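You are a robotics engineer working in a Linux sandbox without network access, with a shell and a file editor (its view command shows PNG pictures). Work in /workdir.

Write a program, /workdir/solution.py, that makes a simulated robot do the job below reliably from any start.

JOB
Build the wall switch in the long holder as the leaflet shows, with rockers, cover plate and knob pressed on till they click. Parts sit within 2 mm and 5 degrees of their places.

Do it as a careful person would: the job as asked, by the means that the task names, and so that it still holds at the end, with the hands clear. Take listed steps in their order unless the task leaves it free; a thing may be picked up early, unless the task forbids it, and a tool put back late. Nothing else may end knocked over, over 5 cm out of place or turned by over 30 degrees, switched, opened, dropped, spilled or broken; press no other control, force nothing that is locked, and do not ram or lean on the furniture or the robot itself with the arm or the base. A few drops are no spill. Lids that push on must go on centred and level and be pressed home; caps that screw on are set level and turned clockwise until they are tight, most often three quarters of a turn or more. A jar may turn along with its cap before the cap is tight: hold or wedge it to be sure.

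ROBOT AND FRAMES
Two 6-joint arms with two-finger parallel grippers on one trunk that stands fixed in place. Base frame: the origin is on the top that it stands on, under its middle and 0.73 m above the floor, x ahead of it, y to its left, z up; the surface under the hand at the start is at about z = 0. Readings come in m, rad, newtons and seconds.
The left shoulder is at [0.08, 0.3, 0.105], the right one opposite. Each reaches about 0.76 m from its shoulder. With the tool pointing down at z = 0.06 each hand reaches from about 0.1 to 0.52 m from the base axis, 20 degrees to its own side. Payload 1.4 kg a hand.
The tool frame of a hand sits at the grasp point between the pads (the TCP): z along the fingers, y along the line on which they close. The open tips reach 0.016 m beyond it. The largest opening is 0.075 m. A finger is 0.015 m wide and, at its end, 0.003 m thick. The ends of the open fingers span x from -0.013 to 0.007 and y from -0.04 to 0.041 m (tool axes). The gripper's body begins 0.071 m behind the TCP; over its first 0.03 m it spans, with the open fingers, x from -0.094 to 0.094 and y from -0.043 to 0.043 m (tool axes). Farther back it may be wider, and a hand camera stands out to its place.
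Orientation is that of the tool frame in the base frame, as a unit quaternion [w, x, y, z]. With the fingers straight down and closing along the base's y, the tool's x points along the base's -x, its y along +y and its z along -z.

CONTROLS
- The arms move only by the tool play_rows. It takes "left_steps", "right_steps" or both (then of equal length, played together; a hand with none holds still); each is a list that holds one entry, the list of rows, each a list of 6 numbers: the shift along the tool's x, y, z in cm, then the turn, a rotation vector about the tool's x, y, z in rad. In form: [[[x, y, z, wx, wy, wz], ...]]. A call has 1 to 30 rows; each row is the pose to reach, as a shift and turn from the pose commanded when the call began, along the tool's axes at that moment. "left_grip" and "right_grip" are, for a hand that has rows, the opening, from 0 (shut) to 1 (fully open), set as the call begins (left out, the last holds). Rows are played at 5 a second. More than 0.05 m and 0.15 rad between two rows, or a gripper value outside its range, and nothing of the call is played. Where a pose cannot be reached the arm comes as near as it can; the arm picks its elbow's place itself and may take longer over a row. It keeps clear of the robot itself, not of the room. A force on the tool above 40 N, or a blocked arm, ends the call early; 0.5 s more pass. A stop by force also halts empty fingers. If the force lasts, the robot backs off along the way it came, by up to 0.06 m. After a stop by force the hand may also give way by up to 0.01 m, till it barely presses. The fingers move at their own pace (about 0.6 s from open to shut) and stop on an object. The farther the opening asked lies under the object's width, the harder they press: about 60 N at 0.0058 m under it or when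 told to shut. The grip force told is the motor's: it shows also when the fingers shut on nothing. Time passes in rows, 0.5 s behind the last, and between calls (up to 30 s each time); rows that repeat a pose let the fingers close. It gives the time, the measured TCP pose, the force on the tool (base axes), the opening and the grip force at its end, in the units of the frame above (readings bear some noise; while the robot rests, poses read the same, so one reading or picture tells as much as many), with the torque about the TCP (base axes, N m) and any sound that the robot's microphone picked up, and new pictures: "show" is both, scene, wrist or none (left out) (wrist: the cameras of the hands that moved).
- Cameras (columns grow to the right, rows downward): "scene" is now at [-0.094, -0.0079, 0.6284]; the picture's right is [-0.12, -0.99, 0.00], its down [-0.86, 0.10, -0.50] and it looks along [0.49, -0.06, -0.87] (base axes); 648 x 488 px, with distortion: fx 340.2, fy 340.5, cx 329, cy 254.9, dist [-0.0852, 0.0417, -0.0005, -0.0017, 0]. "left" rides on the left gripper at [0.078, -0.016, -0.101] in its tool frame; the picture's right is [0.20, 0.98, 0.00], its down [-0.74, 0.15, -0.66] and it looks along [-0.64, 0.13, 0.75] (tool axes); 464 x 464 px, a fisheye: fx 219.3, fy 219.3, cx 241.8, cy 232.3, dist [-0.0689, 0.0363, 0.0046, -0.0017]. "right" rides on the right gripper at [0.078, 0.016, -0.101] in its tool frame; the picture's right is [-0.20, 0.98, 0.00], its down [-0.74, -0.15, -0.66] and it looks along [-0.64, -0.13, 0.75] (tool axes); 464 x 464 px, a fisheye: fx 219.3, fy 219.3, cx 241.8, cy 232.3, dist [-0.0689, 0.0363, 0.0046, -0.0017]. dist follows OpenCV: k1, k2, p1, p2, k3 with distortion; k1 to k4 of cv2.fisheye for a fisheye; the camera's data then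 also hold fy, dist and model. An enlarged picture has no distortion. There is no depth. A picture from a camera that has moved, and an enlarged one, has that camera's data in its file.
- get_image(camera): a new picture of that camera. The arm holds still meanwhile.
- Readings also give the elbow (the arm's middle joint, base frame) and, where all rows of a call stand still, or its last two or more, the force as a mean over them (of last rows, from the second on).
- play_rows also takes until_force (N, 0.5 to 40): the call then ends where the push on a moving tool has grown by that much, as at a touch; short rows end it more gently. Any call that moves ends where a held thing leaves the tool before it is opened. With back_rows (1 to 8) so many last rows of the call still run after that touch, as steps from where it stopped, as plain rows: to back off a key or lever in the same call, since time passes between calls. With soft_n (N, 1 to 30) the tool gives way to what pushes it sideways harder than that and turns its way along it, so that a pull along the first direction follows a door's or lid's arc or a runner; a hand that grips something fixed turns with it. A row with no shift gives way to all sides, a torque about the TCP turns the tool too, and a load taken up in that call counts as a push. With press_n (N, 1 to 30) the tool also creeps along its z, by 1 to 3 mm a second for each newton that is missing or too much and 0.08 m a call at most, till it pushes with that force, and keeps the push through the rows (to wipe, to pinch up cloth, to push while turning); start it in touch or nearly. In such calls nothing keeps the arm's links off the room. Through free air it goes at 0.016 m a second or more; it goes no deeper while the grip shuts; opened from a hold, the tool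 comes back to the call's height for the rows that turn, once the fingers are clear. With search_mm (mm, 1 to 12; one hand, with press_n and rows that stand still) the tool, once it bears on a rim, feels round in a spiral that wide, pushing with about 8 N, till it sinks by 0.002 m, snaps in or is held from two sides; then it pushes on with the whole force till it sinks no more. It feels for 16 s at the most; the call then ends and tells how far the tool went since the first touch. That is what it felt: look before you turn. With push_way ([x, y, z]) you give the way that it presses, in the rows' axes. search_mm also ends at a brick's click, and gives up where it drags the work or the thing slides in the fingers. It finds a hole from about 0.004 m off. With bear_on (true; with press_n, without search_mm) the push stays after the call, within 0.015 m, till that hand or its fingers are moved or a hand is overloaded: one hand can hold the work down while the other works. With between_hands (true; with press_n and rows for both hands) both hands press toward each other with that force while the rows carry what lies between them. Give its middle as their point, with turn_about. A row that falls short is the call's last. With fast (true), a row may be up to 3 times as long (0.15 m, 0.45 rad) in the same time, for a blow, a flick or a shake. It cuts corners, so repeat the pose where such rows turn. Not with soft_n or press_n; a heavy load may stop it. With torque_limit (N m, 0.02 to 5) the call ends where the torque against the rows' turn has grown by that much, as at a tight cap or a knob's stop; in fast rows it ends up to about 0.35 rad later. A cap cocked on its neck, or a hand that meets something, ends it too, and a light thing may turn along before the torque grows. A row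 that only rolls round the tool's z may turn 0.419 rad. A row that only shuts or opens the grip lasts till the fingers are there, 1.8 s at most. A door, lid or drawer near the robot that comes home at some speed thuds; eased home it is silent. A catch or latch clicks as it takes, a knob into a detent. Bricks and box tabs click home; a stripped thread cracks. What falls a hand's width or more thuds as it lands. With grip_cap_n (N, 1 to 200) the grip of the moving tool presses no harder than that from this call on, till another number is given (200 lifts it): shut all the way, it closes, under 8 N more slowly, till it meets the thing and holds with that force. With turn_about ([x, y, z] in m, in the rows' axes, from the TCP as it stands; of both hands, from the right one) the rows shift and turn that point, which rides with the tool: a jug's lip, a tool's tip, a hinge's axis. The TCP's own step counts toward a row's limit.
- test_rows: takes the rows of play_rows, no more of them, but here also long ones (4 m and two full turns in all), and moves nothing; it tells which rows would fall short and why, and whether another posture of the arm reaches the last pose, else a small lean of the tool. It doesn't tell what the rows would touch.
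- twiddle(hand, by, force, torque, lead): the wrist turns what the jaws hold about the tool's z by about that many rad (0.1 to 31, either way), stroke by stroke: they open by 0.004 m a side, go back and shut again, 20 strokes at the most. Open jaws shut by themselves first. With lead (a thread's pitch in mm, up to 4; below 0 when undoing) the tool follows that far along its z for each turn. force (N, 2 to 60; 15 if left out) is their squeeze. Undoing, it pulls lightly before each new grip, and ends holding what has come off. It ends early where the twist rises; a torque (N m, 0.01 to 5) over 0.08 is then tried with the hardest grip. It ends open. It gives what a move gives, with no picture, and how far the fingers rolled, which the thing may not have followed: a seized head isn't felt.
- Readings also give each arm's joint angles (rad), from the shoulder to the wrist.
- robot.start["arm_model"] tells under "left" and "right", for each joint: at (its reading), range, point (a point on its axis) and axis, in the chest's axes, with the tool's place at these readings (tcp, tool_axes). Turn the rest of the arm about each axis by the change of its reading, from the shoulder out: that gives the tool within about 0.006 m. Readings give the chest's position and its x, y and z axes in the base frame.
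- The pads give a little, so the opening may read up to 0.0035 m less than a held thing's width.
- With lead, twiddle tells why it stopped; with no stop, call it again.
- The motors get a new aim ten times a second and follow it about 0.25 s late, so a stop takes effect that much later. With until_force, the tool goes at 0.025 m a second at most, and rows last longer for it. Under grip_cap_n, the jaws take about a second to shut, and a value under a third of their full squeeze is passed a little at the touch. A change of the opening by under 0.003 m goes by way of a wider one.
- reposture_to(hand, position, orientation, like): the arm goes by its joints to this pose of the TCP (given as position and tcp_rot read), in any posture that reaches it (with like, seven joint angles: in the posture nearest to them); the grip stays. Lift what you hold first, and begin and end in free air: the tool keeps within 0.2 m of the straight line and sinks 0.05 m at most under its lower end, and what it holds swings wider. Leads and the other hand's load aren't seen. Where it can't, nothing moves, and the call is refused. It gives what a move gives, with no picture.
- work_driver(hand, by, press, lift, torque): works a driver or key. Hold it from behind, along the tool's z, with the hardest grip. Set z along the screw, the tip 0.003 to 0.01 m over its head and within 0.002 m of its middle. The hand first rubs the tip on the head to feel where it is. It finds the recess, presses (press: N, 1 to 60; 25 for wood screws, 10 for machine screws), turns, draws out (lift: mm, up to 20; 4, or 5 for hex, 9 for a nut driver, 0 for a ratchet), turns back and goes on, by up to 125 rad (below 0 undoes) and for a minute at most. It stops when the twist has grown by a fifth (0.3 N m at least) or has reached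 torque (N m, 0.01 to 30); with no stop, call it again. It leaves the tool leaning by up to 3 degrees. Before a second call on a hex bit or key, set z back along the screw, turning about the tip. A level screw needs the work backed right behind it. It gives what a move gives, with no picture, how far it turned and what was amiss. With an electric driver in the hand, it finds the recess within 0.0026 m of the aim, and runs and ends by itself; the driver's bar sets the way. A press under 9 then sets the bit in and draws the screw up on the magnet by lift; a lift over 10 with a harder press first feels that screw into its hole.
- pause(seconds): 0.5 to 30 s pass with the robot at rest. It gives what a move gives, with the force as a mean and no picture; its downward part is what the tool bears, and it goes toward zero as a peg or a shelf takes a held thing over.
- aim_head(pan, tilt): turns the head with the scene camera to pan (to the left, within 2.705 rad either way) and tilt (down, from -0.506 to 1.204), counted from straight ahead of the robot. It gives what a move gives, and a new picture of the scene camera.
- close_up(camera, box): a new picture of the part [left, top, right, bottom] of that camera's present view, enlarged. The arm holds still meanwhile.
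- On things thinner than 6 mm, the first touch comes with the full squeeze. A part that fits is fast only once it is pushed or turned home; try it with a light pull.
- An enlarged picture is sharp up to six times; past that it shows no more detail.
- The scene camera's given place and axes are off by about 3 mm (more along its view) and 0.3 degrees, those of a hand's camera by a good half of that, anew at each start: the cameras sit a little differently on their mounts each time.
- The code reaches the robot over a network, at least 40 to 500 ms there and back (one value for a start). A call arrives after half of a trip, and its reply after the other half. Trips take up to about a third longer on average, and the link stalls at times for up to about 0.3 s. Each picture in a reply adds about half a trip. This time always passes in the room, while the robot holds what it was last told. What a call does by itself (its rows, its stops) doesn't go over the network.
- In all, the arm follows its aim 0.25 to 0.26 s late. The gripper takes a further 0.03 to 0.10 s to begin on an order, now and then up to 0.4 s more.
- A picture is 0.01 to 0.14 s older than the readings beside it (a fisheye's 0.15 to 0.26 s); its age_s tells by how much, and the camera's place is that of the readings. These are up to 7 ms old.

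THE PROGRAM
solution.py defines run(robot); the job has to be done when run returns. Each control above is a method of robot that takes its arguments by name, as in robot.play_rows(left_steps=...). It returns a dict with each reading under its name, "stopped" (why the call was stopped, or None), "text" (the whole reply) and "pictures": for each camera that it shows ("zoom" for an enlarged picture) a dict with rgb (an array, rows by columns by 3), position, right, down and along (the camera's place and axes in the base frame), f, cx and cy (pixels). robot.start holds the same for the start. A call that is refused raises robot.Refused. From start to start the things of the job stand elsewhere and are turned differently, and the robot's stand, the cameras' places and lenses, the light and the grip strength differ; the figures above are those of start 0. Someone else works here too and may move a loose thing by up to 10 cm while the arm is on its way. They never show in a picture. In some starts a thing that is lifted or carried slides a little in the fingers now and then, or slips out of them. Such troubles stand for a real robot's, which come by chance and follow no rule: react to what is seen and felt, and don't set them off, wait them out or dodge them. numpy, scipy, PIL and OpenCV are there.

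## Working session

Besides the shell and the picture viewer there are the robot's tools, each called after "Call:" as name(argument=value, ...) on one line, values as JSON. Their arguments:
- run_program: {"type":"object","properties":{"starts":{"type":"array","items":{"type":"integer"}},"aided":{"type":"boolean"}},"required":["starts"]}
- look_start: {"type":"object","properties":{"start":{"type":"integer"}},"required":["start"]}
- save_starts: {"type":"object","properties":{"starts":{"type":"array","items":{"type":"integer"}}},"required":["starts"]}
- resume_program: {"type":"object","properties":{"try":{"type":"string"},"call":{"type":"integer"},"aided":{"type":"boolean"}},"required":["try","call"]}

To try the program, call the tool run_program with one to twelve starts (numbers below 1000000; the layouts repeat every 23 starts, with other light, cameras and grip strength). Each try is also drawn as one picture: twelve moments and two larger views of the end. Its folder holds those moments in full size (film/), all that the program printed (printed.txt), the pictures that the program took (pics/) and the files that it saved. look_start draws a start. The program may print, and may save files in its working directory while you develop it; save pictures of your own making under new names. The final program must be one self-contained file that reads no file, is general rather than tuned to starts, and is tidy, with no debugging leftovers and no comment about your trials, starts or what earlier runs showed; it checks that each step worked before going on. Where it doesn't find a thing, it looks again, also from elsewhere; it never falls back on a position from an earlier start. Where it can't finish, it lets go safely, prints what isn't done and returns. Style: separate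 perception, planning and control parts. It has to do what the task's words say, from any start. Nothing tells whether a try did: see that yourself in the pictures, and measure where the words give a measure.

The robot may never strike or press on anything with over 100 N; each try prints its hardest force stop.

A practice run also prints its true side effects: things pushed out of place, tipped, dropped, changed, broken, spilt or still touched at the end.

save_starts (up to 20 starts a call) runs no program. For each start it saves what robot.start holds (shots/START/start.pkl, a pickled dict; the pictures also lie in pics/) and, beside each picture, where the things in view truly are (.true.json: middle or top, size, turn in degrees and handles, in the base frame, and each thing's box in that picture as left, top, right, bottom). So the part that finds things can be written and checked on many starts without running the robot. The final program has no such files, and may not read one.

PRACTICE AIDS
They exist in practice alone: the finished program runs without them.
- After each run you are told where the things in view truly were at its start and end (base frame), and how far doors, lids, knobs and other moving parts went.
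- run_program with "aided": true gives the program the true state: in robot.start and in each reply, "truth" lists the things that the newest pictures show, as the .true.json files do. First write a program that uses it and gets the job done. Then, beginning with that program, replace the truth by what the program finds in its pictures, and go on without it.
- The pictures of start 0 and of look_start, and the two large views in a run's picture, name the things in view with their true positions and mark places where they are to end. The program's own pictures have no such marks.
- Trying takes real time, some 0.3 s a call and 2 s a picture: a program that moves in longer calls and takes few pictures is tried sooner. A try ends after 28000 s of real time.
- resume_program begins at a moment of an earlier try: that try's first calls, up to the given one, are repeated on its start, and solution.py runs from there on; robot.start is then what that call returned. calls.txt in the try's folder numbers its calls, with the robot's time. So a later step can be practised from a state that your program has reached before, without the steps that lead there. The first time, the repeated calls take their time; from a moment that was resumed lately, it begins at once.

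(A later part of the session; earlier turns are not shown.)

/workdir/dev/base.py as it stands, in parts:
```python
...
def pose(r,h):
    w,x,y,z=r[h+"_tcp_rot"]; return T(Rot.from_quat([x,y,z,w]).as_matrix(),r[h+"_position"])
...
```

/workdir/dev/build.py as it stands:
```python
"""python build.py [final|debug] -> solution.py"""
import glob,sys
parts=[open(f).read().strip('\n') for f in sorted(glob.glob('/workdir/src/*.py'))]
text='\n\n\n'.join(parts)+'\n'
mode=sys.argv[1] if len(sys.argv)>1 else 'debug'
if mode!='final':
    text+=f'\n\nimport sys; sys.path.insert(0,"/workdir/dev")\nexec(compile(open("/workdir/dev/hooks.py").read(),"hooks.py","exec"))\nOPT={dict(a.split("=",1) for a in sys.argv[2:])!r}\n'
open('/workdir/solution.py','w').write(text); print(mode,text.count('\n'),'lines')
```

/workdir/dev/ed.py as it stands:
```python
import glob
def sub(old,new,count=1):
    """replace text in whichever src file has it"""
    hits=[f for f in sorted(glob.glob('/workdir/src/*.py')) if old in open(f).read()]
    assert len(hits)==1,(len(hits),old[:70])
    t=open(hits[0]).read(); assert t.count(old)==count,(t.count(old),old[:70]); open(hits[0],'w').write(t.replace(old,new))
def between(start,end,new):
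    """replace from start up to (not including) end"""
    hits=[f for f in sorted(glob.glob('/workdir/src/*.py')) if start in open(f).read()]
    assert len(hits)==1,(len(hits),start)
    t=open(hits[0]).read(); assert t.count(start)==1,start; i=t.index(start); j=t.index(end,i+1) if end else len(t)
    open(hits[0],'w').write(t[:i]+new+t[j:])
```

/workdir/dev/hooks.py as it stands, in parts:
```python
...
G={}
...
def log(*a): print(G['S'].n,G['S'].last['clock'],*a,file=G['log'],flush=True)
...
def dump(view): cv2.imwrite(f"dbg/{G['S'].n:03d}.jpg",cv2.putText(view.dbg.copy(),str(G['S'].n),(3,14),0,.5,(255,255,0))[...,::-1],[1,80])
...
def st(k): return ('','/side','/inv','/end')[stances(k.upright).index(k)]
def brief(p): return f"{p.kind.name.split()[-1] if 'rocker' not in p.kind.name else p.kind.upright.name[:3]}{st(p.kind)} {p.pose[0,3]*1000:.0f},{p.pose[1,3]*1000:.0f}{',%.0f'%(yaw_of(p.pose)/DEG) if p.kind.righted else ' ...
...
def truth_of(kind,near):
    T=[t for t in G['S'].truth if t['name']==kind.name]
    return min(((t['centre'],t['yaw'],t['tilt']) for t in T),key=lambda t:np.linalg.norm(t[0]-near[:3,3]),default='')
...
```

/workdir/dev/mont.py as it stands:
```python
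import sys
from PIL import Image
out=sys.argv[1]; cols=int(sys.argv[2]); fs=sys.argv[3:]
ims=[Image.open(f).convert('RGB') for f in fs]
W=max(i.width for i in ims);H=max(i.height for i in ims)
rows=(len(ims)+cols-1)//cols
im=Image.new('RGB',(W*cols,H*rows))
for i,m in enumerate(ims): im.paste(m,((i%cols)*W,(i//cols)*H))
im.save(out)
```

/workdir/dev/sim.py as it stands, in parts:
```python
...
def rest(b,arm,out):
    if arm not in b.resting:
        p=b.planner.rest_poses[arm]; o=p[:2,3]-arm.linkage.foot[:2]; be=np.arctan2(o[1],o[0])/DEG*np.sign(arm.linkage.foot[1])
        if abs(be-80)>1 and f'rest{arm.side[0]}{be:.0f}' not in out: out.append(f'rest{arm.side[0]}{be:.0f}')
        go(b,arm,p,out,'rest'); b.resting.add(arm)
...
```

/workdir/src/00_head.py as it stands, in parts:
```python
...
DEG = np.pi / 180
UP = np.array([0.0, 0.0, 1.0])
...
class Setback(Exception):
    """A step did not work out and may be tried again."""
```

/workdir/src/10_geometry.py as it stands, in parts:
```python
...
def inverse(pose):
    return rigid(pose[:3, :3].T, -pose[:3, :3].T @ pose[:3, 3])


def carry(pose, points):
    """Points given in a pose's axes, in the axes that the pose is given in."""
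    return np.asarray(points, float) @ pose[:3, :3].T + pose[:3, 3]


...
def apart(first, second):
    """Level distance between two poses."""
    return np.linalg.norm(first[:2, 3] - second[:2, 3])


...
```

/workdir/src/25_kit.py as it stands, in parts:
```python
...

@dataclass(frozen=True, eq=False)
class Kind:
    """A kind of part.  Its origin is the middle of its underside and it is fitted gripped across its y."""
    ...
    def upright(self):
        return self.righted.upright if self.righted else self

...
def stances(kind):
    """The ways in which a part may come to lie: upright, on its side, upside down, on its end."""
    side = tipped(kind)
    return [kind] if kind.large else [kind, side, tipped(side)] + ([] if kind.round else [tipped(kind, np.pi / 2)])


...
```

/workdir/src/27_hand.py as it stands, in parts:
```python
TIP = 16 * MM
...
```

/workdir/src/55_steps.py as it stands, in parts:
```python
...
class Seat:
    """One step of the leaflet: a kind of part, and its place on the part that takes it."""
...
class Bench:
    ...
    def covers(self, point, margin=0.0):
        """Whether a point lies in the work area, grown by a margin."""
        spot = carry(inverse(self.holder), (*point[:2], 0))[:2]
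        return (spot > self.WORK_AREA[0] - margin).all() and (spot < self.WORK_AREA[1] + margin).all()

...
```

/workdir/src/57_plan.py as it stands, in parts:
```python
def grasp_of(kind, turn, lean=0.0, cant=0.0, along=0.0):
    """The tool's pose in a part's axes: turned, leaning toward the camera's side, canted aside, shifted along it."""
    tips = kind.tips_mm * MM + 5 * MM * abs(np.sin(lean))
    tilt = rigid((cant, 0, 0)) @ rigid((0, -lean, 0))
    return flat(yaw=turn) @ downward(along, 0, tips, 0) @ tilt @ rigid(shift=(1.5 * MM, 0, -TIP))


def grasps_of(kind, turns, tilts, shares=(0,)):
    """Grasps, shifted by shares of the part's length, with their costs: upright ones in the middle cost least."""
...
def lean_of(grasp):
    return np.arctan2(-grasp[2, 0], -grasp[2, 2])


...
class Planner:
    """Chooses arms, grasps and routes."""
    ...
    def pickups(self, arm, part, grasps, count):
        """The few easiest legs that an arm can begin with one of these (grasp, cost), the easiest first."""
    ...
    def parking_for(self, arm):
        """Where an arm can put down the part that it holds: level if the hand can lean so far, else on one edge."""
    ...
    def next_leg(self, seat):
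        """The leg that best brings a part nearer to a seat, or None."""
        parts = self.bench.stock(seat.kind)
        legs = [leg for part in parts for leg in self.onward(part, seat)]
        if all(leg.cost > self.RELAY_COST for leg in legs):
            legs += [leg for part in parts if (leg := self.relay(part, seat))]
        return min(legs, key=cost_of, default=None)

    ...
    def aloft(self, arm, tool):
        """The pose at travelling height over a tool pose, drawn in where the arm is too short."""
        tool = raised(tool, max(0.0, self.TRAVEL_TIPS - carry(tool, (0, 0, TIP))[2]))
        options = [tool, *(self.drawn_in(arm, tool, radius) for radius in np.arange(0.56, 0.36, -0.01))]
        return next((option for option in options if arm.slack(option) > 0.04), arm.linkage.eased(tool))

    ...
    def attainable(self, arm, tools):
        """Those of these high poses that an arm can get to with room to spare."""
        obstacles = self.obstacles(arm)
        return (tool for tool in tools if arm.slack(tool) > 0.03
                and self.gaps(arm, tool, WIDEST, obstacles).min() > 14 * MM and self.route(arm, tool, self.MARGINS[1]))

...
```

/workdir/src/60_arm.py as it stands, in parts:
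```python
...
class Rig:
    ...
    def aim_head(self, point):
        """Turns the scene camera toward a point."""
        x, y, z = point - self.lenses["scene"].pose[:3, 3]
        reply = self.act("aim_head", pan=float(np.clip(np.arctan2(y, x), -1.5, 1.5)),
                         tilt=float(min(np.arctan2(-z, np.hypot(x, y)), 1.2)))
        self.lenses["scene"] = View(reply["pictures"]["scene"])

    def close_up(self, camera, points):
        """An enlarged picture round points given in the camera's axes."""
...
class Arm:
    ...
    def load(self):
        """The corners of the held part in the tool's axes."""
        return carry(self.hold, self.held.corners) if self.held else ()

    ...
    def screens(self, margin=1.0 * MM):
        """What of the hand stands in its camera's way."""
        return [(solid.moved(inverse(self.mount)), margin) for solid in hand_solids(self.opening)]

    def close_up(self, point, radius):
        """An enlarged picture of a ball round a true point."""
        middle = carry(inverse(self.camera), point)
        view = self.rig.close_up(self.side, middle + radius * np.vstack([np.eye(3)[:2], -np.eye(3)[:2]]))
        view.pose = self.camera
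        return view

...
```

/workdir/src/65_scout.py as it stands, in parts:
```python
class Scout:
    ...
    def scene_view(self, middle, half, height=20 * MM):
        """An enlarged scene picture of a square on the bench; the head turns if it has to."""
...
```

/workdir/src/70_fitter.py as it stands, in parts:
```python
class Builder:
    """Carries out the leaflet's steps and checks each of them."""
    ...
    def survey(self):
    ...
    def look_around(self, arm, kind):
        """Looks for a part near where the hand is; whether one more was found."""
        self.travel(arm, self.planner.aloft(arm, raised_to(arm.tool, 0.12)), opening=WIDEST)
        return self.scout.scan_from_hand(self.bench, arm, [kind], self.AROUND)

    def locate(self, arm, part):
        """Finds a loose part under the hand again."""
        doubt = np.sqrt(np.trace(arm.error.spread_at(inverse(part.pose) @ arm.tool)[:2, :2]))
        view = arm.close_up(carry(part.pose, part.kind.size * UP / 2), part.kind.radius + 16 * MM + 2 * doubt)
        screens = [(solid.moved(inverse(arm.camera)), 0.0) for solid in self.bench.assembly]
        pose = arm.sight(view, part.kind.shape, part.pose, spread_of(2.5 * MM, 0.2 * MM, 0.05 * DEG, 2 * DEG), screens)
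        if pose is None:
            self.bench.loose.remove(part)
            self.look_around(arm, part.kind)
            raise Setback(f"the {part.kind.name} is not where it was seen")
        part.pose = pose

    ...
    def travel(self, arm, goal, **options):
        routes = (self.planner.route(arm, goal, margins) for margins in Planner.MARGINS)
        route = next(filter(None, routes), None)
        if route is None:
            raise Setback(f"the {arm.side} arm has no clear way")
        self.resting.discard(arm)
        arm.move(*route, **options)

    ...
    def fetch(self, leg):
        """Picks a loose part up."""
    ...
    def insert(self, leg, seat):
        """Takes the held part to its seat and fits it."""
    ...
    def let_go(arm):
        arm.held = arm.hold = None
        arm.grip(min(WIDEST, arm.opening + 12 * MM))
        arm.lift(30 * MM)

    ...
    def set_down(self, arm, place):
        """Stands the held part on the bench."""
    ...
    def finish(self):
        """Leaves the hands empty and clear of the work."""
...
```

```bash
cd /workdir; for s in 3 6 49 52; do echo "--- $s"; grep -v -E '^\s|Traceback' runs/019_start$s/log.txt | awk '/== TIP/{f=1} f' | cut -d' ' -f1,3- | sed -E 's/ +/ /g' | cut -c1-190 | head -40; done
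```

```text
--- 3
24 == TIP white rocker
24 LEG left whi 173,104 0.82 turn 0 lean -0 cant 0 open 56 cost 0.0 0.2s
26 wake left err [4.7 3.6 3.1 0.9 3.6 0.3] [0.83]
28 locate [0.95] miss [ 4.7 2.2 78.8 0.8 -0.9 -0.9] moved [0. 0.1 0.8] jump [ 1.5 -2.1 4.3 0.6 0.2 0.2]
32 find ['whi 232,78 0.78']
32 !! SETBACK in locate : the white rocker is not where it was seen [0.07]
32 !! harness the white rocker is not where it was seen
32 == TIP dimmer module
32 LEG right module 414,-105 0.94 turn 0 lean -0 cant 0 open 56 cost 0.0 0.1s
36 wake right err [-1.6 2.2 0.8 0.3 0.8 -4.1] [0.87]
38 locate [0.99] miss [ 1.6 2.6 72.8 0.8 0.2 0. ] moved [-1.3 -1.1 -0.1] jump [ 0.5 -1.1 -0.5 0. -0.3 -0.1]
40 locate [0.99] miss [ 0.5 0.5 40.3 0. 0.1 0.1] moved [-0.3 -0.5 -0. ] jump [-0. -0.1 -0.5 -0.2 -0.1 -0. ]
42 locate [0.99] miss [ 1.5 -0.6 -1.1 -0.3 -0.2 0.4] moved [ 0.1 -0.2 -0.1] jump [ 0.6 -0. 0.2 -0.1 0.2 -0. ]
44 locate [0.99] miss [-1.2 0.7 1.6 0. 0.1 -0.3] moved [ 0.2 -0.3 -0.1] jump [ 0. 0. -0.2 -0.1 0. -0. ]
46 locate [0.99] miss [ 0.7 0.4 -0.2 -0. -0.1 -0. ] moved [-0.2 0.1 0.1] jump [ 0.2 0.1 0.2 -0.1 0.1 -0. ]
48 got 39.0 hold [-0.3 -0. 0. 0. -0. 0. ] err [ 3.6 1.4 0.6 0.4 0.4 -4.1]
48 park [ 200. -100. 0. 0. -0. -150.] lean 0
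50 bring [0.95] hold [-0.8 -0.1 0.6 0.1 0.1 -0. ]
55 find []
56 find []
57 find []
58 find []
59 find []
60 find []
60 == DONE []
60 == TIP dimmer knob
60 LEG right knob 233,-200 0.86 turn 120 lean -0 cant 0 open 37 cost 0.0 0.4s
62 locate [0.89] miss [-2.8 -2.3 79.5 -1. -0.8 -0.1] moved [ 1.9 0.3 -0.2] jump [-0.9 -0.7 2.8 -0.3 -0.7 -0.3]
64 locate [0.82] miss [ 0.6 -0.2 31.3 -0.2 -0.7 0.7] moved [ 0.8 0.3 -0.3] jump [-1.1 0.6 0. -0.4 -0.6 -0.2]
66 locate [0.86] miss [ 0.7 -0.9 0.6 0.1 -0.4 0.8] moved [ 0.5 0.5 -0.6] jump [-0.4 0.9 -0.1 -0.4 -0.1 -0.2]
68 got 19.7 hold [-0.6 1. -0.6 0.1 0. 28.5] err [ 1.7 -2.2 1.6 -0.4 -1.2 -4.5]
68 park [ 200. -100. 0. 0. 0. 30.] lean 0
70 bring [0.88] hold [-0.3 1.1 -0.5 0. 0.1 30. ]
75 find ['knob 159,-29 0.98']
75 == DONE ['knob 159,-29 0.98']
75 == TIP contact slider
75 LEG right slider 285,-182 0.94 turn 180 lean 8 cant 0 open 44 cost 0.6 0.3s
77 locate [0.89] miss [ 0.7 2. 81.2 0.6 0.4 -0. ] moved [-0.8 0. -0.3] jump [-0.7 1.8 -1.2 -0.5 -0.1 0. ]
79 locate [0.95] miss [-0.7 1.3 26.3 0.1 0.9 0.2] moved [-1.2 -0.1 0. ] jump [ 0.9 0.6 0.4 -0.1 0.5 -0.1]
81 locate [0.97] miss [-0.7 0.1 -0.1 -0.2 0.4 -0.2] moved [-0.1 -1. 0.2] jump [ 1. -0.6 -0.7 0.4 0.5 -0. ]
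--- 6
24 == TIP dimmer knob
24 LEG right knob 240,-266 0.87 turn 90 lean 8 cant 0 open 37 cost 0.6 0.3s
26 wake right err [ 4.7 -0.2 3.1 1.6 2.4 -1.5] [0.95]
29 locate [0.82] miss [ 0.3 6.5 79.6 -0.1 0.2 0.1] moved [-0.2 -2.3 -0.1] jump [ 3.6 -0.8 1.5 0. 0.6 -0.1]
31 locate [0.9] miss [ 1. -1. 31.8 -0.3 -0.1 -0.1] moved [ 0.2 -0.4 0. ] jump [-0.4 0.2 -0.4 -0.1 -0.3 -0. ]
33 locate [0.8] miss [ 0.6 0. 0.2 0.3 0. -0.3] moved [-0.2 0.7 0.3] jump [ 0.5 0.3 -0.4 -0. 0.4 0.1]
35 got 19.7 hold [ 0. -0.1 0.6 -0.5 0. 0. ] err [ 2.4 -6.6 2.3 1.8 -1.1 -1.7]
35 park [200. -60. 0. 0. -0. 60.] lean 8
37 bring [0.81] hold [ 0.3 -0.3 0.9 -1.3 0.1 0. ]
42 find ['knob/side 127,53,-72 0.71']
42 LEG right knob/side 127,53,-72 0.71 turn -0 lean 45 cant 0 open 37 cost 0.8 0.0s
47 find ['knob/side 126,57,110 0.87']
47 !! SETBACK in locate : the tipped dimmer knob is not where it was seen [0.47]
47 !! righting the tipped dimmer knob is not where it was seen
47 LEG left knob/side 126,57,110 0.87 turn 0 lean -0 cant 0 open 37 cost 4.3 RELAY [220. 0. 60.] 1.4s
51 wake left err [ 4.8 -4.8 -0.3 -0.1 1.3 -1.6] [0.79]
53 locate [0.79] miss [ 7.8 0.9 76.1 0.1 -0.3 3.5] moved [-3.4 -0.8 -2.9] jump [ 4.5 -0.5 2.9 0.3 -0.3 -0.4]
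55 locate [0.78] miss [ 1.2 0.8 35.1 -0.2 0.4 0.5] moved [-0.6 -0.4 -0.3] jump [-0.2 -0.4 0.1 0.1 -0.3 -0.1]
57 locate [0.78] miss [-1. 1.6 0.9 0.1 0.4 -0.1] moved [-0.5 -0.3 -0.1] jump [-0.3 -0.2 0.2 0.1 -0.2 -0. ]
59 got 19.9 hold [ 0.8 -0. -0.5 -0. -0.2 -0. ] err [ 8.4 -4.8 1.8 0.3 0.3 -1.9]
61 bring [0.6, 0.6, 0.6] hold [ 0.8 0.1 -0.4 -0. -0.8 -0.1]
66 set down []
68 find ['knob/inv 219,2,0 0.78']
68 LEG right knob/inv 219,2,0 0.78 turn 180 lean -25 cant 0 open 37 cost 2.4 0.1s
75 find []
76 find ['knob/inv 216,0,179 0.77']
76 !! SETBACK in locate : the tipped dimmer knob is not where it was seen [0.52]
76 !! righting the tipped dimmer knob is not where it was seen
76 LEG left knob/inv 216,0,179 0.77 turn 180 lean -25 cant 0 open 37 cost 1.7 0.0s
ValueError: dimmer knob', shape=<<run_path>.Group object at 0x7f3b581cdda0>, size_mm=(np.float64(15.3), np.float64(20.5), np.float64(21.000000000000004)), face_mm=np.float64(13.5000000000000

--- 49
24 == TIP white rocker
24 LEG left whi 180,103 0.86 turn 0 lean -0 cant 0 open 56 cost 0.2 0.2s
26 wake left err [-0.5 7.6 3.3 0.2 3. 0.1] [0.9]
28 locate [0.86] miss [ 7.7 2.1 77.2 0.5 -1.7 -0.4] moved [0.5 0. 0.3] jump [ 3.8 -2.8 5.2 0.7 1. 0.1]
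30 locate [0.87] miss [ 1.7 0.8 29.7 0.3 -0. -0.1] moved [-0.8 0.3 0.3] jump [ 0.9 -0.4 0.1 0.2 0.1 0.1]
32 locate [0.82] miss [ 0.9 0.3 -0.7 0.1 0.7 0.1] moved [-1.5 -0.3 -0.2] jump [-0.5 -0. 0.4 -0.2 -0.6 -0.1]
34 got 39.6 hold [-0.2 -0. 0.6 -0. -0.6 0. ] err [8.6 1.6 3.8 2.7 2.2 0.1]
34 park [200. 120. 0. -0. -0. 30.] lean 1
36 bring [0.95] hold [-0.6 -0. 1.1 0.1 0.2 -0.1]
41 find ['whi/side 175,89,177 0.77']
41 LEG right whi/side 175,89,177 0.77 turn -0 lean 45 cant 0 open 56 cost 0.8 0.0s
45 wake right err [-6.3 -3.8 1.1 0.4 0.5 -4. ] [0.87]
47 locate [0.87] miss [ 0.9 7.2 72.5 0.6 0.7 -1.2] moved [-0.8 -1.8 0.9] jump [ 2.6 -4.5 2.6 0.5 -0.3 -0.4]
49 locate [0.92] miss [-1.6 2.3 39.8 -0.5 -0. 0.3] moved [ 0.3 -1.1 -0.6] jump [-0.5 -0.3 -0. -0.3 -0.2 0.4]
51 locate [0.95] miss [-0.7 -1. -3.6 0. -0.1 -0.1] moved [ 1.2 -0.1 0.3] jump [ 0.3 -0.2 1.1 0.1 0.1 0.1]
53 locate [0.89] miss [ 0.8 -0.4 0.9 -0.5 -0.5 0.9] moved [-0.5 -0.7 -1.3] jump [ 0.3 1. -0.8 -0.4 0.3 0.4]
55 got 39.3 hold [-1.4 -0. -0.1 0. 0.3 -0. ] err [-0. -2.1 4.9 0.3 -0.5 -3.8]
55 park [181. -81. 2. -11. 6. 120.] lean -35
57 bring [0.82, 0.82, 0.82] hold [-7.4 -0.2 11.4 -0.1 89.8 -0.1]
62 set down []
64 find ['whi/inv 177,-77,119 1.00']
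64 LEG left whi/inv 177,-77,119 1.00 turn -0 lean 45 cant 0 open 56 cost 0.8 0.1s
ValueError: white rocker', shape=<<run_path>.Group object at 0x7f9d74985ad0>, size_mm=(np.float64(23.2), np.float64(40.0), np.float64(12.400000000000004)), face_mm=np.float64(12.400000000000

--- 52
24 == TIP contact slider
24 LEG left slider 364,242 0.89 turn 0 lean -0 cant 0 open 44 cost 0.0 0.3s
26 wake left err [-0.5 3. -0.2 -0.8 -0. -1.4] [0.97]
28 locate [0.96] miss [ 4.4 1.3 82.6 0.2 -0. 0. ] moved [-1.2 -0.4 0.4] jump [ 0.1 -0.2 -1.5 -0.1 -0.5 -0.1]
30 locate [0.98] miss [-0.9 0.1 25.2 -0.1 0.2 -0.3] moved [-0.3 0.1 0.2] jump [-0.4 -0.3 1.5 -0.1 -0.3 -0. ]
32 locate [0.99] miss [-1.6 0.1 -0.8 0.2 -0.4 0.6] moved [ 1.3 -0. -0.6] jump [ 0.2 -0.2 0.2 -0. 0.5 -0. ]
34 got 26.9 hold [ 1.4 -0. 0.9 0. 0.1 -0. ] err [ 3.1 -0.6 -0.5 -0.2 0.4 -1.4]
34 park [200. 180. 0. -0. -0. 60.] lean -0
36 bring [0.97] hold [ 1.4 0.2 0.8 0. -0.1 -0. ]
41 find ['slider/side 209,243,-14 0.80', 'slider/end 257,247,76 0.73']
41 LEG left slider/end 257,247,76 0.73 turn 180 lean -35 cant 0 open 29 cost 0.8 0.1s
46 find []
ValueError: contact slider', shape=<<run_path>.Group object at 0x7fb42d93b890>, size_mm=(np.float64(28.0), np.float64(13.000000000000002), np.float64(11.0)), face_mm=np.float64(11.0), patch_
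```

```bash
cd /workdir; ls runs/019_start6/dbg | tr '\n' ' '; echo; ls runs/019_start6/pics | tail -30 | tr '\n' ' '; python dev/mont.py dev/m.png 4 runs/019_start6/dbg/{042,045,047,053,055,057,068,076}.jpg runs/019_start49/dbg/{041,049,057,064}.jpg 2>&1 | tail -1
```

```text
002.jpg 004.jpg 005.jpg 006.jpg 007.jpg 010.jpg 011.jpg 012.jpg 013.jpg 014.jpg 015.jpg 016.jpg 017.jpg 018.jpg 019.jpg 020.jpg 021.jpg 022.jpg 023.jpg 024.jpg 026.jpg 029.jpg 031.jpg 033.jpg 037.jpg 042.jpg 042.pkl 045.jpg 047.jpg 047.pkl 051.jpg 053.jpg 055.jpg 057.jpg 061.jpg 068.jpg 068.pkl 073.jpg 075.jpg 075.pkl 076.jpg 076.pkl 080.jpg 082.jpg 082.pkl 
045_zoom.json 045_zoom.png 051_zoom.json 051_zoom.png 055_zoom.json 055_zoom.png 058_zoom.json 058_zoom.png 064_zoom.json 064_zoom.png 066_zoom.json 066_zoom.png 069_zoom.json 069_zoom.png 071_zoom.json 071_zoom.png 076_zoom.json 076_zoom.png 085_zoom.json 085_zoom.png 092_zoom.json 092_zoom.png 094_zoom.json 094_zoom.png 095_zoom.json 095_zoom.png 101_zoom.json 101_zoom.png 103_zoom.json 103_zoom.png 
```

View /workdir/dev/m.png

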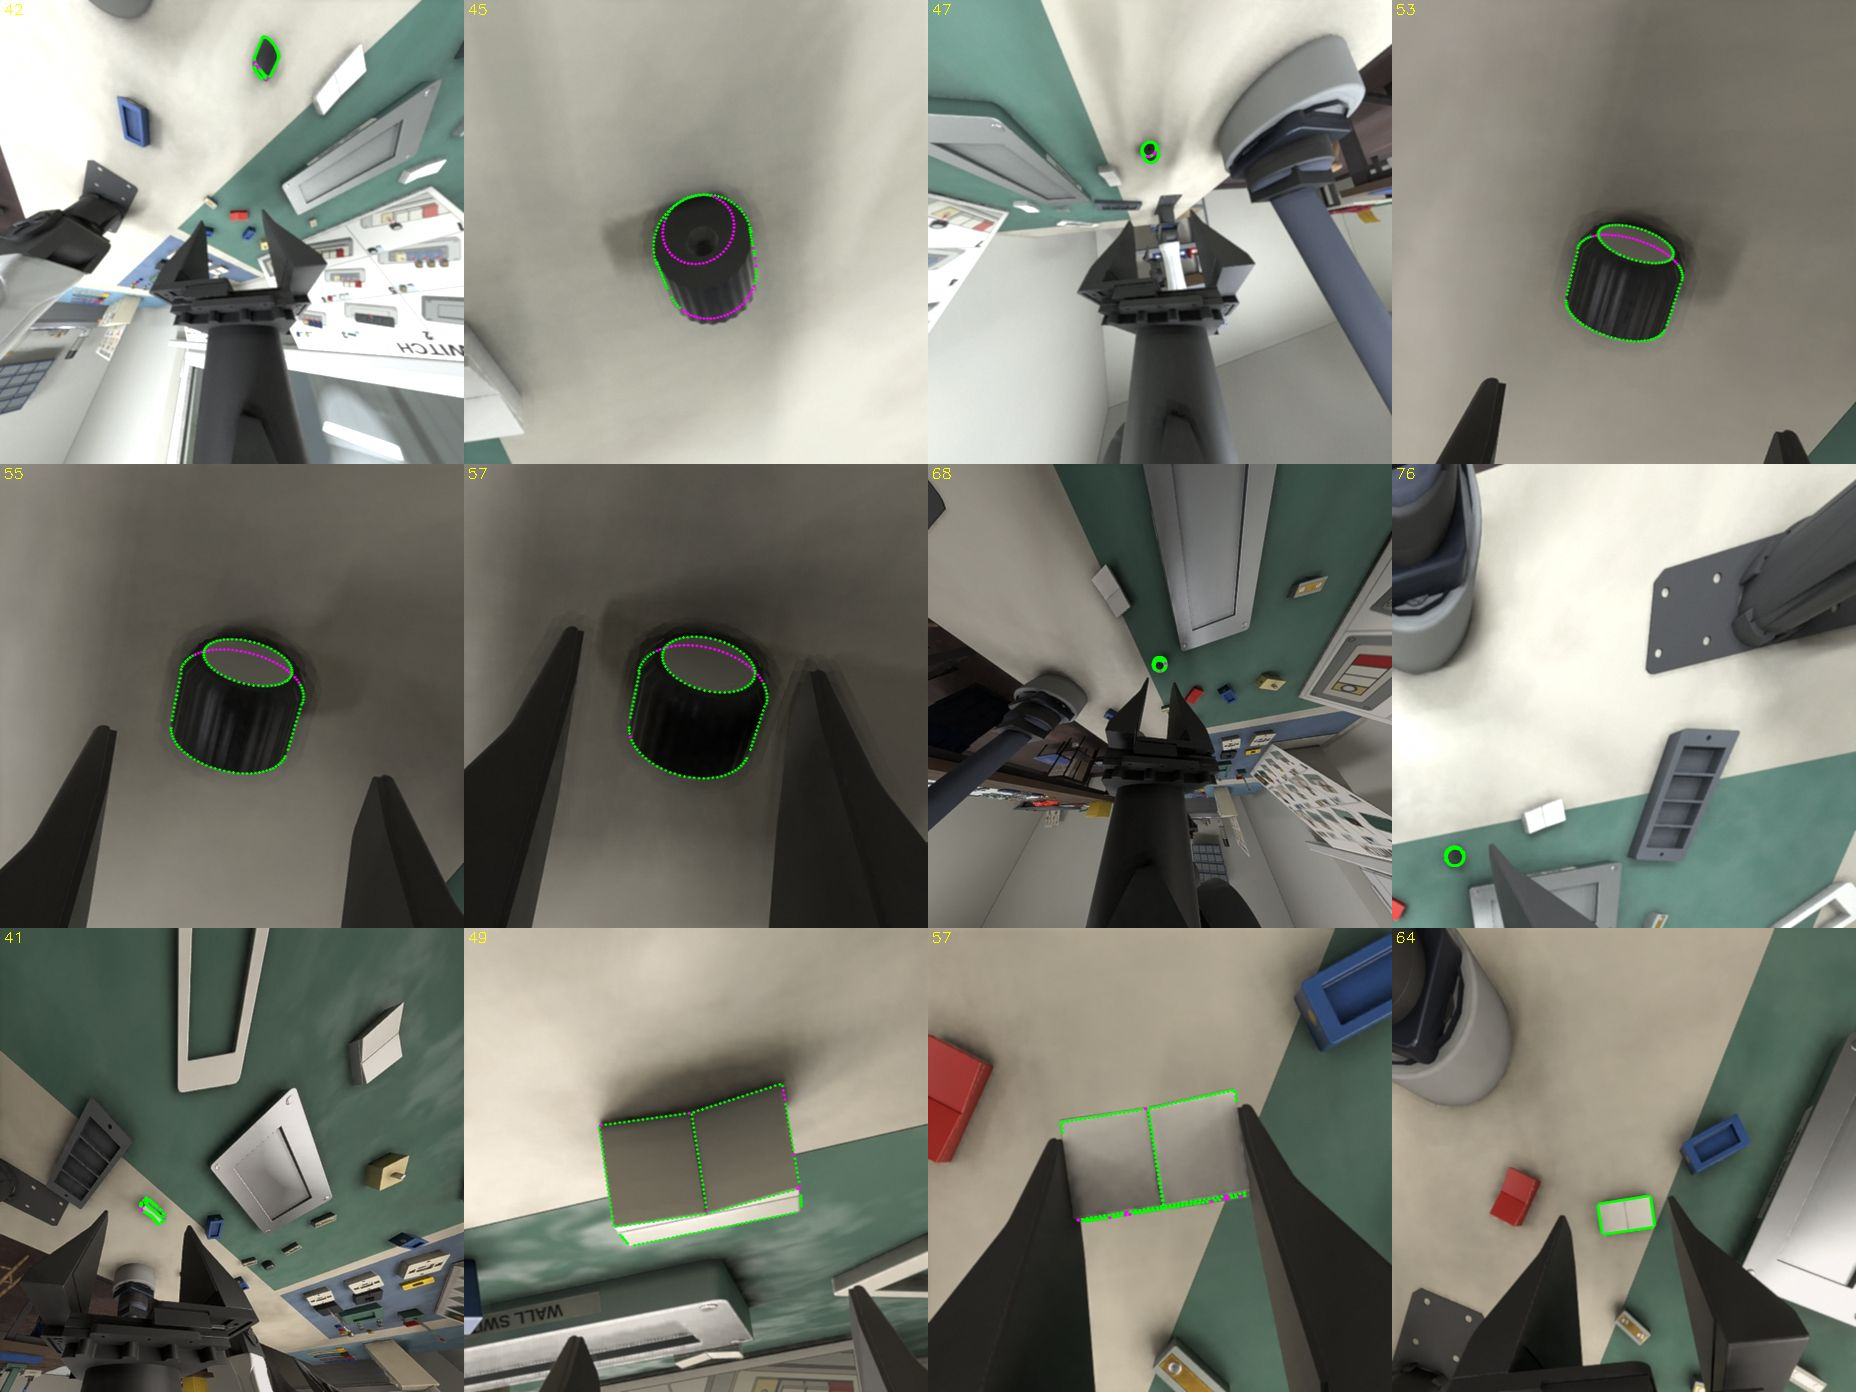

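```bash
cd /workdir; cat > dev/e.py <<'EOF'
import sys; sys.path.insert(0,'/workdir/dev')
from ed import *
sub("self.look_around(arm, part.kind)","self.look_around(arm, part.kind.upright)")
sub("@dataclass(frozen=True, eq=False)\nclass Kind:","@dataclass(frozen=True, eq=False, repr=False)\nclass Kind:")
EOF
python dev/e.py
cat > dev/p_stance.py <<'EOF'
# practice harness: lay each small part in a tipped stance and take pictures of it
def keep(tag,view,part,screens):
    os.makedirs('data',exist_ok=True)
    d=dict(tag=tag,view={k:v for k,v in view.__dict__.items() if k not in('tone','dbg')},screens=[(s.planes,m) for s,m in screens],truth=G['S'].truth,
           kind=part and part.kind.upright.name,stance=part and stances(part.kind.upright).index(part.kind),pose=part and part.pose)
    pickle.dump(d,open(f"data/{G['S'].n:03d}.pkl",'wb'))
def tip(b,part,new):
    axes=inverse(new.righted_axes); grasps=[]
    turns=(np.pi/2,-np.pi/2) if st(new)=='/end' else (0,np.pi)
    for turn,lean in itertools.product(turns,np.linspace(*Planner.LEANS,9)):
        g=grasp_of(part.kind,turn,lean); need=lean_of(inverse(axes)@g); short=abs(need-np.clip(need,*Planner.LEANS))
        if short<22*DEG: grasps.append((g,short/(6*DEG)))
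    legs=[l for a in b.arms for l in b.planner.pickups(a,part,grasps,1)]
    if not legs: raise Setback('no tipping leg')
    leg=min(legs,key=cost_of); b.fetch(leg); arm=leg.arm
    arm.held,arm.hold=new,arm.hold@axes
    b.set_down(arm,b.planner.parking_for(arm)); return arm,b.bench.loose[0]
def shoot(b,arm,part):
    n=0
    for turn,lean in ((0,0),(np.pi,0),(np.pi/2,0),(-np.pi/2,0),(0,40*DEG),(np.pi,40*DEG),(0,-30*DEG),(np.pi,-30*DEG)):
        t=b.planner.aloft(arm,part.pose@grasp_of(part.kind,turn,lean))
        if apart(t,part.pose)<0.03 and list(b.planner.attainable(arm,[t])):
            b.travel(arm,t,opening=0.056); keep('near',arm.close_up(part.pose[:3,3]+0.008*UP,0.05),part,arm.screens())
    v=None
    b.rest(arm); v=b.scout.scene_view(part.pose[:2,3],0.14); keep('head',v,part,())
    v=b.scout.scene_view(part.pose[:2,3],0.05); keep('headnear',v,part,())
def _build(b):
    b.survey(); rng=np.random.default_rng(int(abs(b.arms[0].mount[0,3])*1e7))
    for s in b.bench.seats[1:]: s.pose=s.place
    places={id(s):s.place for s in b.bench.seats[1:]}
    for s in b.bench.seats[1:]: s.pose=None
    Seat.place=property(lambda s:places[id(s)])
    for j,i in enumerate(rng.permutation([2,5,6,9,10,13])[:5]):
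        seat=b.bench.seats[i]; ways=stances(seat.kind); chain=[3] if len(ways)>3 and j%3==1 else [1,2]
        log('== TIP',seat.kind.name,chain)
        try:
            leg=b.planner.next_leg(seat); part=leg.part
            for k in chain:
                try: arm,part=tip(b,part,ways[k])
                except Setback as e:
                    if 'tipping' not in str(e): raise
                    legs=[l for a in b.arms for l in b.planner.pickups(a,part,grasps_of(part.kind,np.arange(4)*np.pi/2,Planner.RELAY_TILTS),1)]
                    leg=min(legs,key=cost_of); b.fetch(leg); b.set_down(leg.arm,b.planner.parking_for(leg.arm)); arm,part=tip(b,b.bench.loose[0],ways[k])
                log('   TRUTH',brief(part),truth_of(part.kind.upright,part.pose)); shoot(b,arm,part); log('   TRUTH',brief(part),truth_of(part.kind.upright,part.pose))
        except (Setback,ValueError) as e:
            log('!! harness',e)
            for a in b.arms:
                if a.held:
                    with suppress(Setback): b.let_go(a)
    b.finish(); b.rig.aim_head(carry(b.bench.holder,(0,-0.06,0)))
    for step in itertools.product(np.arange(-2, 3), np.arange(-2.5, 3)):
        middle = carry(b.bench.holder, (0, -0.03, 0))[:2] + 0.23 * np.array(step)
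        if b.bench.covers(middle, 0.07): keep(('tile',middle),b.scout.scene_view(middle,0.14),None,())
Builder.build=_build
def save(b): pass
EOF
python dev/build.py debug patch=/workdir/dev/p_stance.py; python - <<'EOF'
import pickle
d=pickle.load(open('/workdir/runs/019_start3/dbg/055.pkl','rb'))
for t in d['truth']:
    if 'dimmer' in t['name']: print(t)
for n in range(55,61):
    d=pickle.load(open(f'/workdir/runs/019_start3/dbg/{n:03d}.pkl','rb')); print(n,d['a'],[(t['centre'],t['tilt']) for t in d['truth'] if 'module' in t['name']])
EOF
```

```text
debug 2051 lines
{'name': 'dimmer module', 'centre': [0.234, -0.057, 0.014], 'size': [0.022, 0.04, 0.029], 'yaw': -168.0, 'tilt': 150, 'foot_top_z': [-0.009, 0.036]}
{'name': 'dimmer knob', 'centre': [0.236, -0.201, 0.008], 'size': [0.021, 0.02, 0.015], 'yaw': -78.0, 'tilt': 0, 'foot_top_z': [0.0, 0.015]}
55 (array([ 0.15638507, -0.12587887,  0.        ]), 0.15) [([0.234, -0.057, 0.014], 150)]
56 (array([ 0.10067233, -0.03104064,  0.        ]), 0.15) [([0.234, -0.057, 0.014], 150)]
57 (array([ 0.21209781, -0.22071709,  0.        ]), 0.15) [([0.234, -0.057, 0.014], 150)]
58 (array([0.18689753, 0.01960148, 0.        ]), 0.15) [([0.234, -0.057, 0.014], 150)]
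59 (array([ 0.298323  , -0.17007497,  0.        ]), 0.15) [([0.234, -0.057, 0.014], 150)]
60 (array([ 0.07015988, -0.17652099,  0.        ]), 0.15) [([0.234, -0.057, 0.014], 150)]
```

Call:
run_program(starts=[0,1,3,6,49,52], aided=true)

```text
start 0: the program ran to its end; ended at 500 s after 234 calls; force stops 0; side effects: none; picture: runs/020_start0/film.png
truly, at the start (base frame, m): switch frame middle [0.132, 0.119, 0.006], turned -91.0 degrees; switch body middle [0.206, -0.08, 0.01], turned -129.0 degrees; contact slider middle [0.205, -0.167, 0.006], turned 99.0 degrees; switch body middle [0.237, 0.099, 0.01], turned 144.0 degrees; contact slider middle [0.431, -0.345, 0.006], turned 171.0 degrees; switch body middle [0.148, -0.259, 0.01], turned -5.0 degrees; contact slider middle [0.422, -0.102, 0.006], turned -59.0 degrees; dimmer module middle [0.408, 0.064, 0.015], turned 163.0 degrees; red rocker middle [0.323, -0.252, 0.006], turned 119.0 degrees; white rocker middle [0.399, -0.242, 0.006], turned 116.0 degrees; white rocker middle [0.211, -0.345, 0.006], turned 20.0 degrees; cover plate middle [0.363, 0.182, 0.004], turned 81.0 degrees; dimmer knob middle [0.332, -0.178, 0.008], turned 77.0 degrees; contact deck middle [0.37, -0.47, 0.008], turned -85.0 degrees; contact deck middle [0.465, -0.47, 0.008], turned -96.0 degrees; contact deck middle [0.275, -0.47, 0.008], turned -93.0 degrees
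truly, at the end (base frame, m): switch frame middle [0.132, 0.119, 0.006], turned -91.0 degrees; switch body middle [0.206, -0.08, 0.01], turned -129.0 degrees; contact slider middle [0.2, 0.138, 0.006], turned 120.0 degrees; switch body middle [0.237, 0.099, 0.01], turned 144.0 degrees; contact slider middle [0.431, -0.345, 0.006], turned 171.0 degrees; switch body middle [0.148, -0.259, 0.01], turned -5.0 degrees; contact slider middle [0.422, -0.102, 0.006], turned -59.0 degrees; dimmer module middle [0.391, 0.01, 0.015], turned 163.0 degrees; red rocker middle [0.158, -0.142, 0.02], turned 30.0 degrees; white rocker middle [0.214, -0.138, 0.006], turned 90.0 degrees; white rocker middle [0.211, -0.345, 0.006], turned 20.0 degrees; cover plate middle [0.363, 0.182, 0.004], turned 81.0 degrees; dimmer knob middle [0.332, -0.178, 0.008], turned 77.0 degrees; contact deck middle [0.275, -0.47, 0.008], turned -93.0 degrees; rear plate middle [0.275, -0.59, 0.041], turned -86.0 degrees; contact deck middle [0.37, -0.47, 0.008], turned -85.0 degrees
Not fitted: switch frame, switch body, switch body, switch body, dimmer module, contact slider, contact slider, contact slider, red rocker, white rocker, white rocker, cover plate, dimmer knob

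start 1: the program ran to its end; ended at 603 s after 291 calls; force stops 0; side effects: none; picture: runs/020_start1/film.png
truly, at the start (base frame, m): switch frame middle [0.176, 0.229, 0.006], turned -11.0 degrees; switch body middle [0.4, -0.168, 0.01], turned 124.0 degrees; contact slider middle [0.198, 0.014, 0.006], turned -135.0 degrees; switch body middle [0.333, -0.034, 0.01], turned -63.0 degrees; contact slider middle [0.31, -0.256, 0.006], turned 89.0 degrees; switch body middle [0.142, 0.057, 0.01], turned 52.0 degrees; contact slider middle [0.293, -0.102, 0.006], turned 117.0 degrees; dimmer module middle [0.483, -0.24, 0.015], turned -107.0 degrees; red rocker middle [0.222, 0.072, 0.006], turned 20.0 degrees; white rocker middle [0.198, -0.199, 0.006], turned -140.0 degrees; white rocker middle [0.45, 0.008, 0.006], turned -178.0 degrees; cover plate middle [0.348, 0.311, 0.004], turned -91.0 degrees; dimmer knob middle [0.235, -0.09, 0.008], turned 19.0 degrees; contact deck middle [0.37, -0.37, 0.008], turned -85.0 degrees; contact deck middle [0.465, -0.37, 0.008], turned -96.0 degrees; contact deck middle [0.275, -0.37, 0.008], turned -93.0 degrees
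truly, at the end (base frame, m): switch frame middle [0.176, 0.228, 0.006], turned -11.0 degrees; switch body middle [0.4, -0.168, 0.01], turned 124.0 degrees; contact slider middle [0.248, -0.097, 0.014], turned 120.0 degrees; switch body middle [0.187, 0.141, 0.01], turned 60.0 degrees; contact slider middle [0.31, -0.256, 0.006], turned 89.0 degrees; switch body middle [0.142, 0.057, 0.01], turned 52.0 degrees; contact slider middle [0.293, -0.102, 0.006], turned 117.0 degrees; dimmer module middle [0.483, -0.24, 0.015], turned -107.0 degrees; red rocker middle [0.228, 0.28, 0.006], turned -88.0 degrees; white rocker middle [0.198, -0.199, 0.006], turned -140.0 degrees; white rocker middle [0.209, -0.079, 0.012], turned -31.0 degrees; cover plate middle [0.348, 0.311, 0.004], turned -91.0 degrees; dimmer knob middle [0.285, 0.222, 0.01], turned -179.0 degrees; rear plate middle [0.275, -0.49, 0.041], turned -86.0 degrees; contact deck middle [0.275, -0.37, 0.008], turned -93.0 degrees; front plate middle [0.37, -0.49, 0.009], turned -95.0 degrees
Not fitted: switch frame, switch body, switch body, switch body, dimmer module, contact slider, contact slider, contact slider, red rocker, white rocker, white rocker, cover plate, dimmer knob

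start 3: the program ran to its end; ended at 526 s after 252 calls; force stops 0; side effects: none; picture: runs/020_start3/film.png
truly, at the start (base frame, m): switch frame middle [0.164, 0.203, 0.006], turned -4.0 degrees; switch body middle [0.216, -0.01, 0.01], turned 139.0 degrees; contact slider middle [0.289, -0.183, 0.006], turned 8.0 degrees; switch body middle [0.443, -0.326, 0.01], turned -152.0 degrees; contact slider middle [0.213, -0.158, 0.006], turned 158.0 degrees; switch body middle [0.16, -0.223, 0.01], turned 173.0 degrees; contact slider middle [0.348, -0.145, 0.006], turned 170.0 degrees; dimmer module middle [0.419, -0.106, 0.015], turned -8.0 degrees; red rocker middle [0.09, -0.096, 0.006], turned 174.0 degrees; white rocker middle [0.177, 0.104, 0.006], turned -116.0 degrees; white rocker middle [0.421, 0.048, 0.006], turned 179.0 degrees; cover plate middle [0.356, 0.194, 0.004], turned -132.0 degrees; dimmer knob middle [0.236, -0.201, 0.008], turned -78.0 degrees; contact deck middle [0.37, -0.47, 0.008], turned -85.0 degrees; contact deck middle [0.465, -0.47, 0.008], turned -96.0 degrees; contact deck middle [0.275, -0.47, 0.008], turned -93.0 degrees
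truly, at the end (base frame, m): switch frame middle [0.164, 0.203, 0.006], turned -4.0 degrees; switch body middle [0.267, -0.144, 0.02], turned 29.0 degrees; contact slider middle [0.289, -0.183, 0.006], turned 8.0 degrees; switch body middle [0.443, -0.326, 0.01], turned -152.0 degrees; contact slider middle [0.203, -0.163, 0.006], turned 120.0 degrees; switch body middle [0.16, -0.223, 0.01], turned 173.0 degrees; contact slider middle [0.348, -0.145, 0.006], turned 170.0 degrees; dimmer module middle [0.227, -0.105, 0.02], turned -151.0 degrees; red rocker middle [0.09, -0.096, 0.006], turned 174.0 degrees; white rocker middle [0.162, -0.118, 0.006], turned -61.0 degrees; white rocker middle [0.421, 0.048, 0.006], turned 179.0 degrees; cover plate middle [0.356, 0.194, 0.004], turned -132.0 degrees; dimmer knob middle [0.229, -0.226, 0.01], turned -178.0 degrees; contact deck middle [0.275, -0.47, 0.008], turned -93.0 degrees; rear plate middle [0.275, -0.59, 0.041], turned -86.0 degrees; contact deck middle [0.37, -0.47, 0.008], turned -85.0 degrees
Not fitted: switch frame, switch body, switch body, switch body, dimmer module, contact slider, contact slider, contact slider, red rocker, white rocker, white rocker, cover plate, dimmer knob

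start 6: the program ran to its end; ended at 402 s after 177 calls; force stops 0; side effects: none; picture: runs/020_start6/film.png
truly, at the start (base frame, m): switch frame middle [0.214, 0.241, 0.006], turned 166.0 degrees; switch body middle [0.344, -0.118, 0.01], turned -155.0 degrees; contact slider middle [0.362, 0.238, 0.006], turned 163.0 degrees; switch body middle [0.066, -0.098, 0.01], turned -158.0 degrees; contact slider middle [0.426, 0.03, 0.006], turned -6.0 degrees; switch body middle [0.255, -0.198, 0.01], turned 117.0 degrees; contact slider middle [0.206, -0.12, 0.006], turned 2.0 degrees; dimmer module middle [0.421, -0.111, 0.015], turned -118.0 degrees; red rocker middle [0.275, -0.099, 0.006], turned 140.0 degrees; white rocker middle [0.418, 0.206, 0.006], turned 170.0 degrees; white rocker middle [0.202, 0.101, 0.006], turned 10.0 degrees; cover plate middle [0.414, 0.419, 0.004], turned -46.0 degrees; dimmer knob middle [0.245, -0.273, 0.008], turned -172.0 degrees; contact deck middle [0.37, -0.37, 0.008], turned -85.0 degrees; contact deck middle [0.465, -0.37, 0.008], turned -96.0 degrees; contact deck middle [0.275, -0.37, 0.008], turned -93.0 degrees
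truly, at the end (base frame, m): switch frame middle [0.214, 0.241, 0.006], turned 166.0 degrees; switch body middle [0.344, -0.118, 0.01], turned -155.0 degrees; contact slider middle [0.147, 0.18, 0.014], turned 61.0 degrees; switch body middle [0.066, -0.098, 0.01], turned -158.0 degrees; contact slider middle [0.426, 0.03, 0.006], turned -6.0 degrees; switch body middle [0.255, -0.198, 0.01], turned 117.0 degrees; contact slider middle [0.206, -0.12, 0.006], turned 2.0 degrees; dimmer module middle [0.421, -0.111, 0.015], turned -118.0 degrees; red rocker middle [0.206, 0.14, 0.012], turned -89.0 degrees; white rocker middle [0.418, 0.206, 0.006], turned 170.0 degrees; white rocker middle [0.205, 0.181, 0.02], turned -177.0 degrees; cover plate middle [0.414, 0.419, 0.004], turned -46.0 degrees; dimmer knob middle [0.21, -0.065, 0.008], turned -111.0 degrees; rear plate middle [0.275, -0.49, 0.041], turned -86.0 degrees; contact deck middle [0.275, -0.37, 0.008], turned -93.0 degrees; front plate middle [0.37, -0.49, 0.009], turned -95.0 degrees
Not fitted: switch frame, switch body, switch body, switch body, dimmer module, contact slider, contact slider, contact slider, red rocker, white rocker, white rocker, cover plate, dimmer knob

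start 49: the program ran to its end; ended at 494 s after 240 calls; force stops 0; side effects: none; picture: runs/020_start49/film.png
truly, at the start (base frame, m): switch frame middle [0.164, 0.203, 0.006], turned -4.0 degrees; switch body middle [0.216, -0.01, 0.01], turned 139.0 degrees; contact slider middle [0.289, -0.183, 0.006], turned 8.0 degrees; switch body middle [0.443, -0.326, 0.01], turned -152.0 degrees; contact slider middle [0.213, -0.158, 0.006], turned 158.0 degrees; switch body middle [0.16, -0.223, 0.01], turned 173.0 degrees; contact slider middle [0.348, -0.145, 0.006], turned 170.0 degrees; dimmer module middle [0.419, -0.106, 0.015], turned -8.0 degrees; red rocker middle [0.09, -0.096, 0.006], turned 174.0 degrees; white rocker middle [0.177, 0.104, 0.006], turned -116.0 degrees; white rocker middle [0.421, 0.048, 0.006], turned 179.0 degrees; cover plate middle [0.356, 0.194, 0.004], turned -132.0 degrees; dimmer knob middle [0.236, -0.201, 0.008], turned -78.0 degrees; contact deck middle [0.37, -0.47, 0.008], turned -85.0 degrees; contact deck middle [0.465, -0.47, 0.008], turned -96.0 degrees; contact deck middle [0.275, -0.47, 0.008], turned -93.0 degrees
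truly, at the end (base frame, m): 
Not fitted: switch frame, switch body, switch body, switch body, dimmer module, contact slider, contact slider, contact slider, red rocker, white rocker, white rocker, cover plate, dimmer knob

start 52: the program ran to its end; ended at 545 s after 243 calls; force stops 0; side effects: none; picture: runs/020_start52/film.png
truly, at the start (base frame, m): switch frame middle [0.214, 0.241, 0.006], turned 166.0 degrees; switch body middle [0.344, -0.118, 0.01], turned -155.0 degrees; contact slider middle [0.362, 0.238, 0.006], turned 163.0 degrees; switch body middle [0.066, -0.098, 0.01], turned -158.0 degrees; contact slider middle [0.426, 0.03, 0.006], turned -6.0 degrees; switch body middle [0.255, -0.198, 0.01], turned 117.0 degrees; contact slider middle [0.206, -0.12, 0.006], turned 2.0 degrees; dimmer module middle [0.421, -0.111, 0.015], turned -118.0 degrees; red rocker middle [0.275, -0.099, 0.006], turned 140.0 degrees; white rocker middle [0.418, 0.206, 0.006], turned 170.0 degrees; white rocker middle [0.202, 0.101, 0.006], turned 10.0 degrees; cover plate middle [0.414, 0.419, 0.004], turned -46.0 degrees; dimmer knob middle [0.245, -0.273, 0.008], turned -172.0 degrees; contact deck middle [0.37, -0.37, 0.008], turned -85.0 degrees; contact deck middle [0.465, -0.37, 0.008], turned -96.0 degrees; contact deck middle [0.275, -0.37, 0.008], turned -93.0 degrees
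truly, at the end (base frame, m): switch frame middle [0.214, 0.241, 0.006], turned 166.0 degrees; switch body middle [0.344, -0.118, 0.01], turned -155.0 degrees; contact slider middle [0.118, 0.143, 0.006], turned 88.0 degrees; switch body middle [0.066, -0.098, 0.01], turned -158.0 degrees; contact slider middle [0.426, 0.03, 0.006], turned -6.0 degrees; switch body middle [0.255, -0.198, 0.01], turned 117.0 degrees; contact slider middle [0.206, -0.12, 0.006], turned 2.0 degrees; dimmer module middle [0.2, -0.062, 0.02], turned 120.0 degrees; red rocker middle [0.181, 0.141, 0.006], turned 59.0 degrees; white rocker middle [0.418, 0.206, 0.006], turned 170.0 degrees; white rocker middle [0.195, 0.169, 0.006], turned 150.0 degrees; cover plate middle [0.414, 0.419, 0.004], turned -46.0 degrees; dimmer knob middle [0.245, -0.273, 0.008], turned -172.0 degrees; rear plate middle [0.275, -0.49, 0.041], turned -86.0 degrees; contact deck middle [0.275, -0.37, 0.008], turned -93.0 degrees; front plate middle [0.37, -0.49, 0.009], turned -95.0 degrees
Not fitted: switch frame, switch body, switch body, switch body, dimmer module, contact slider, contact slider, contact slider, red rocker, white rocker, white rocker, cover plate, dimmer knob
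```

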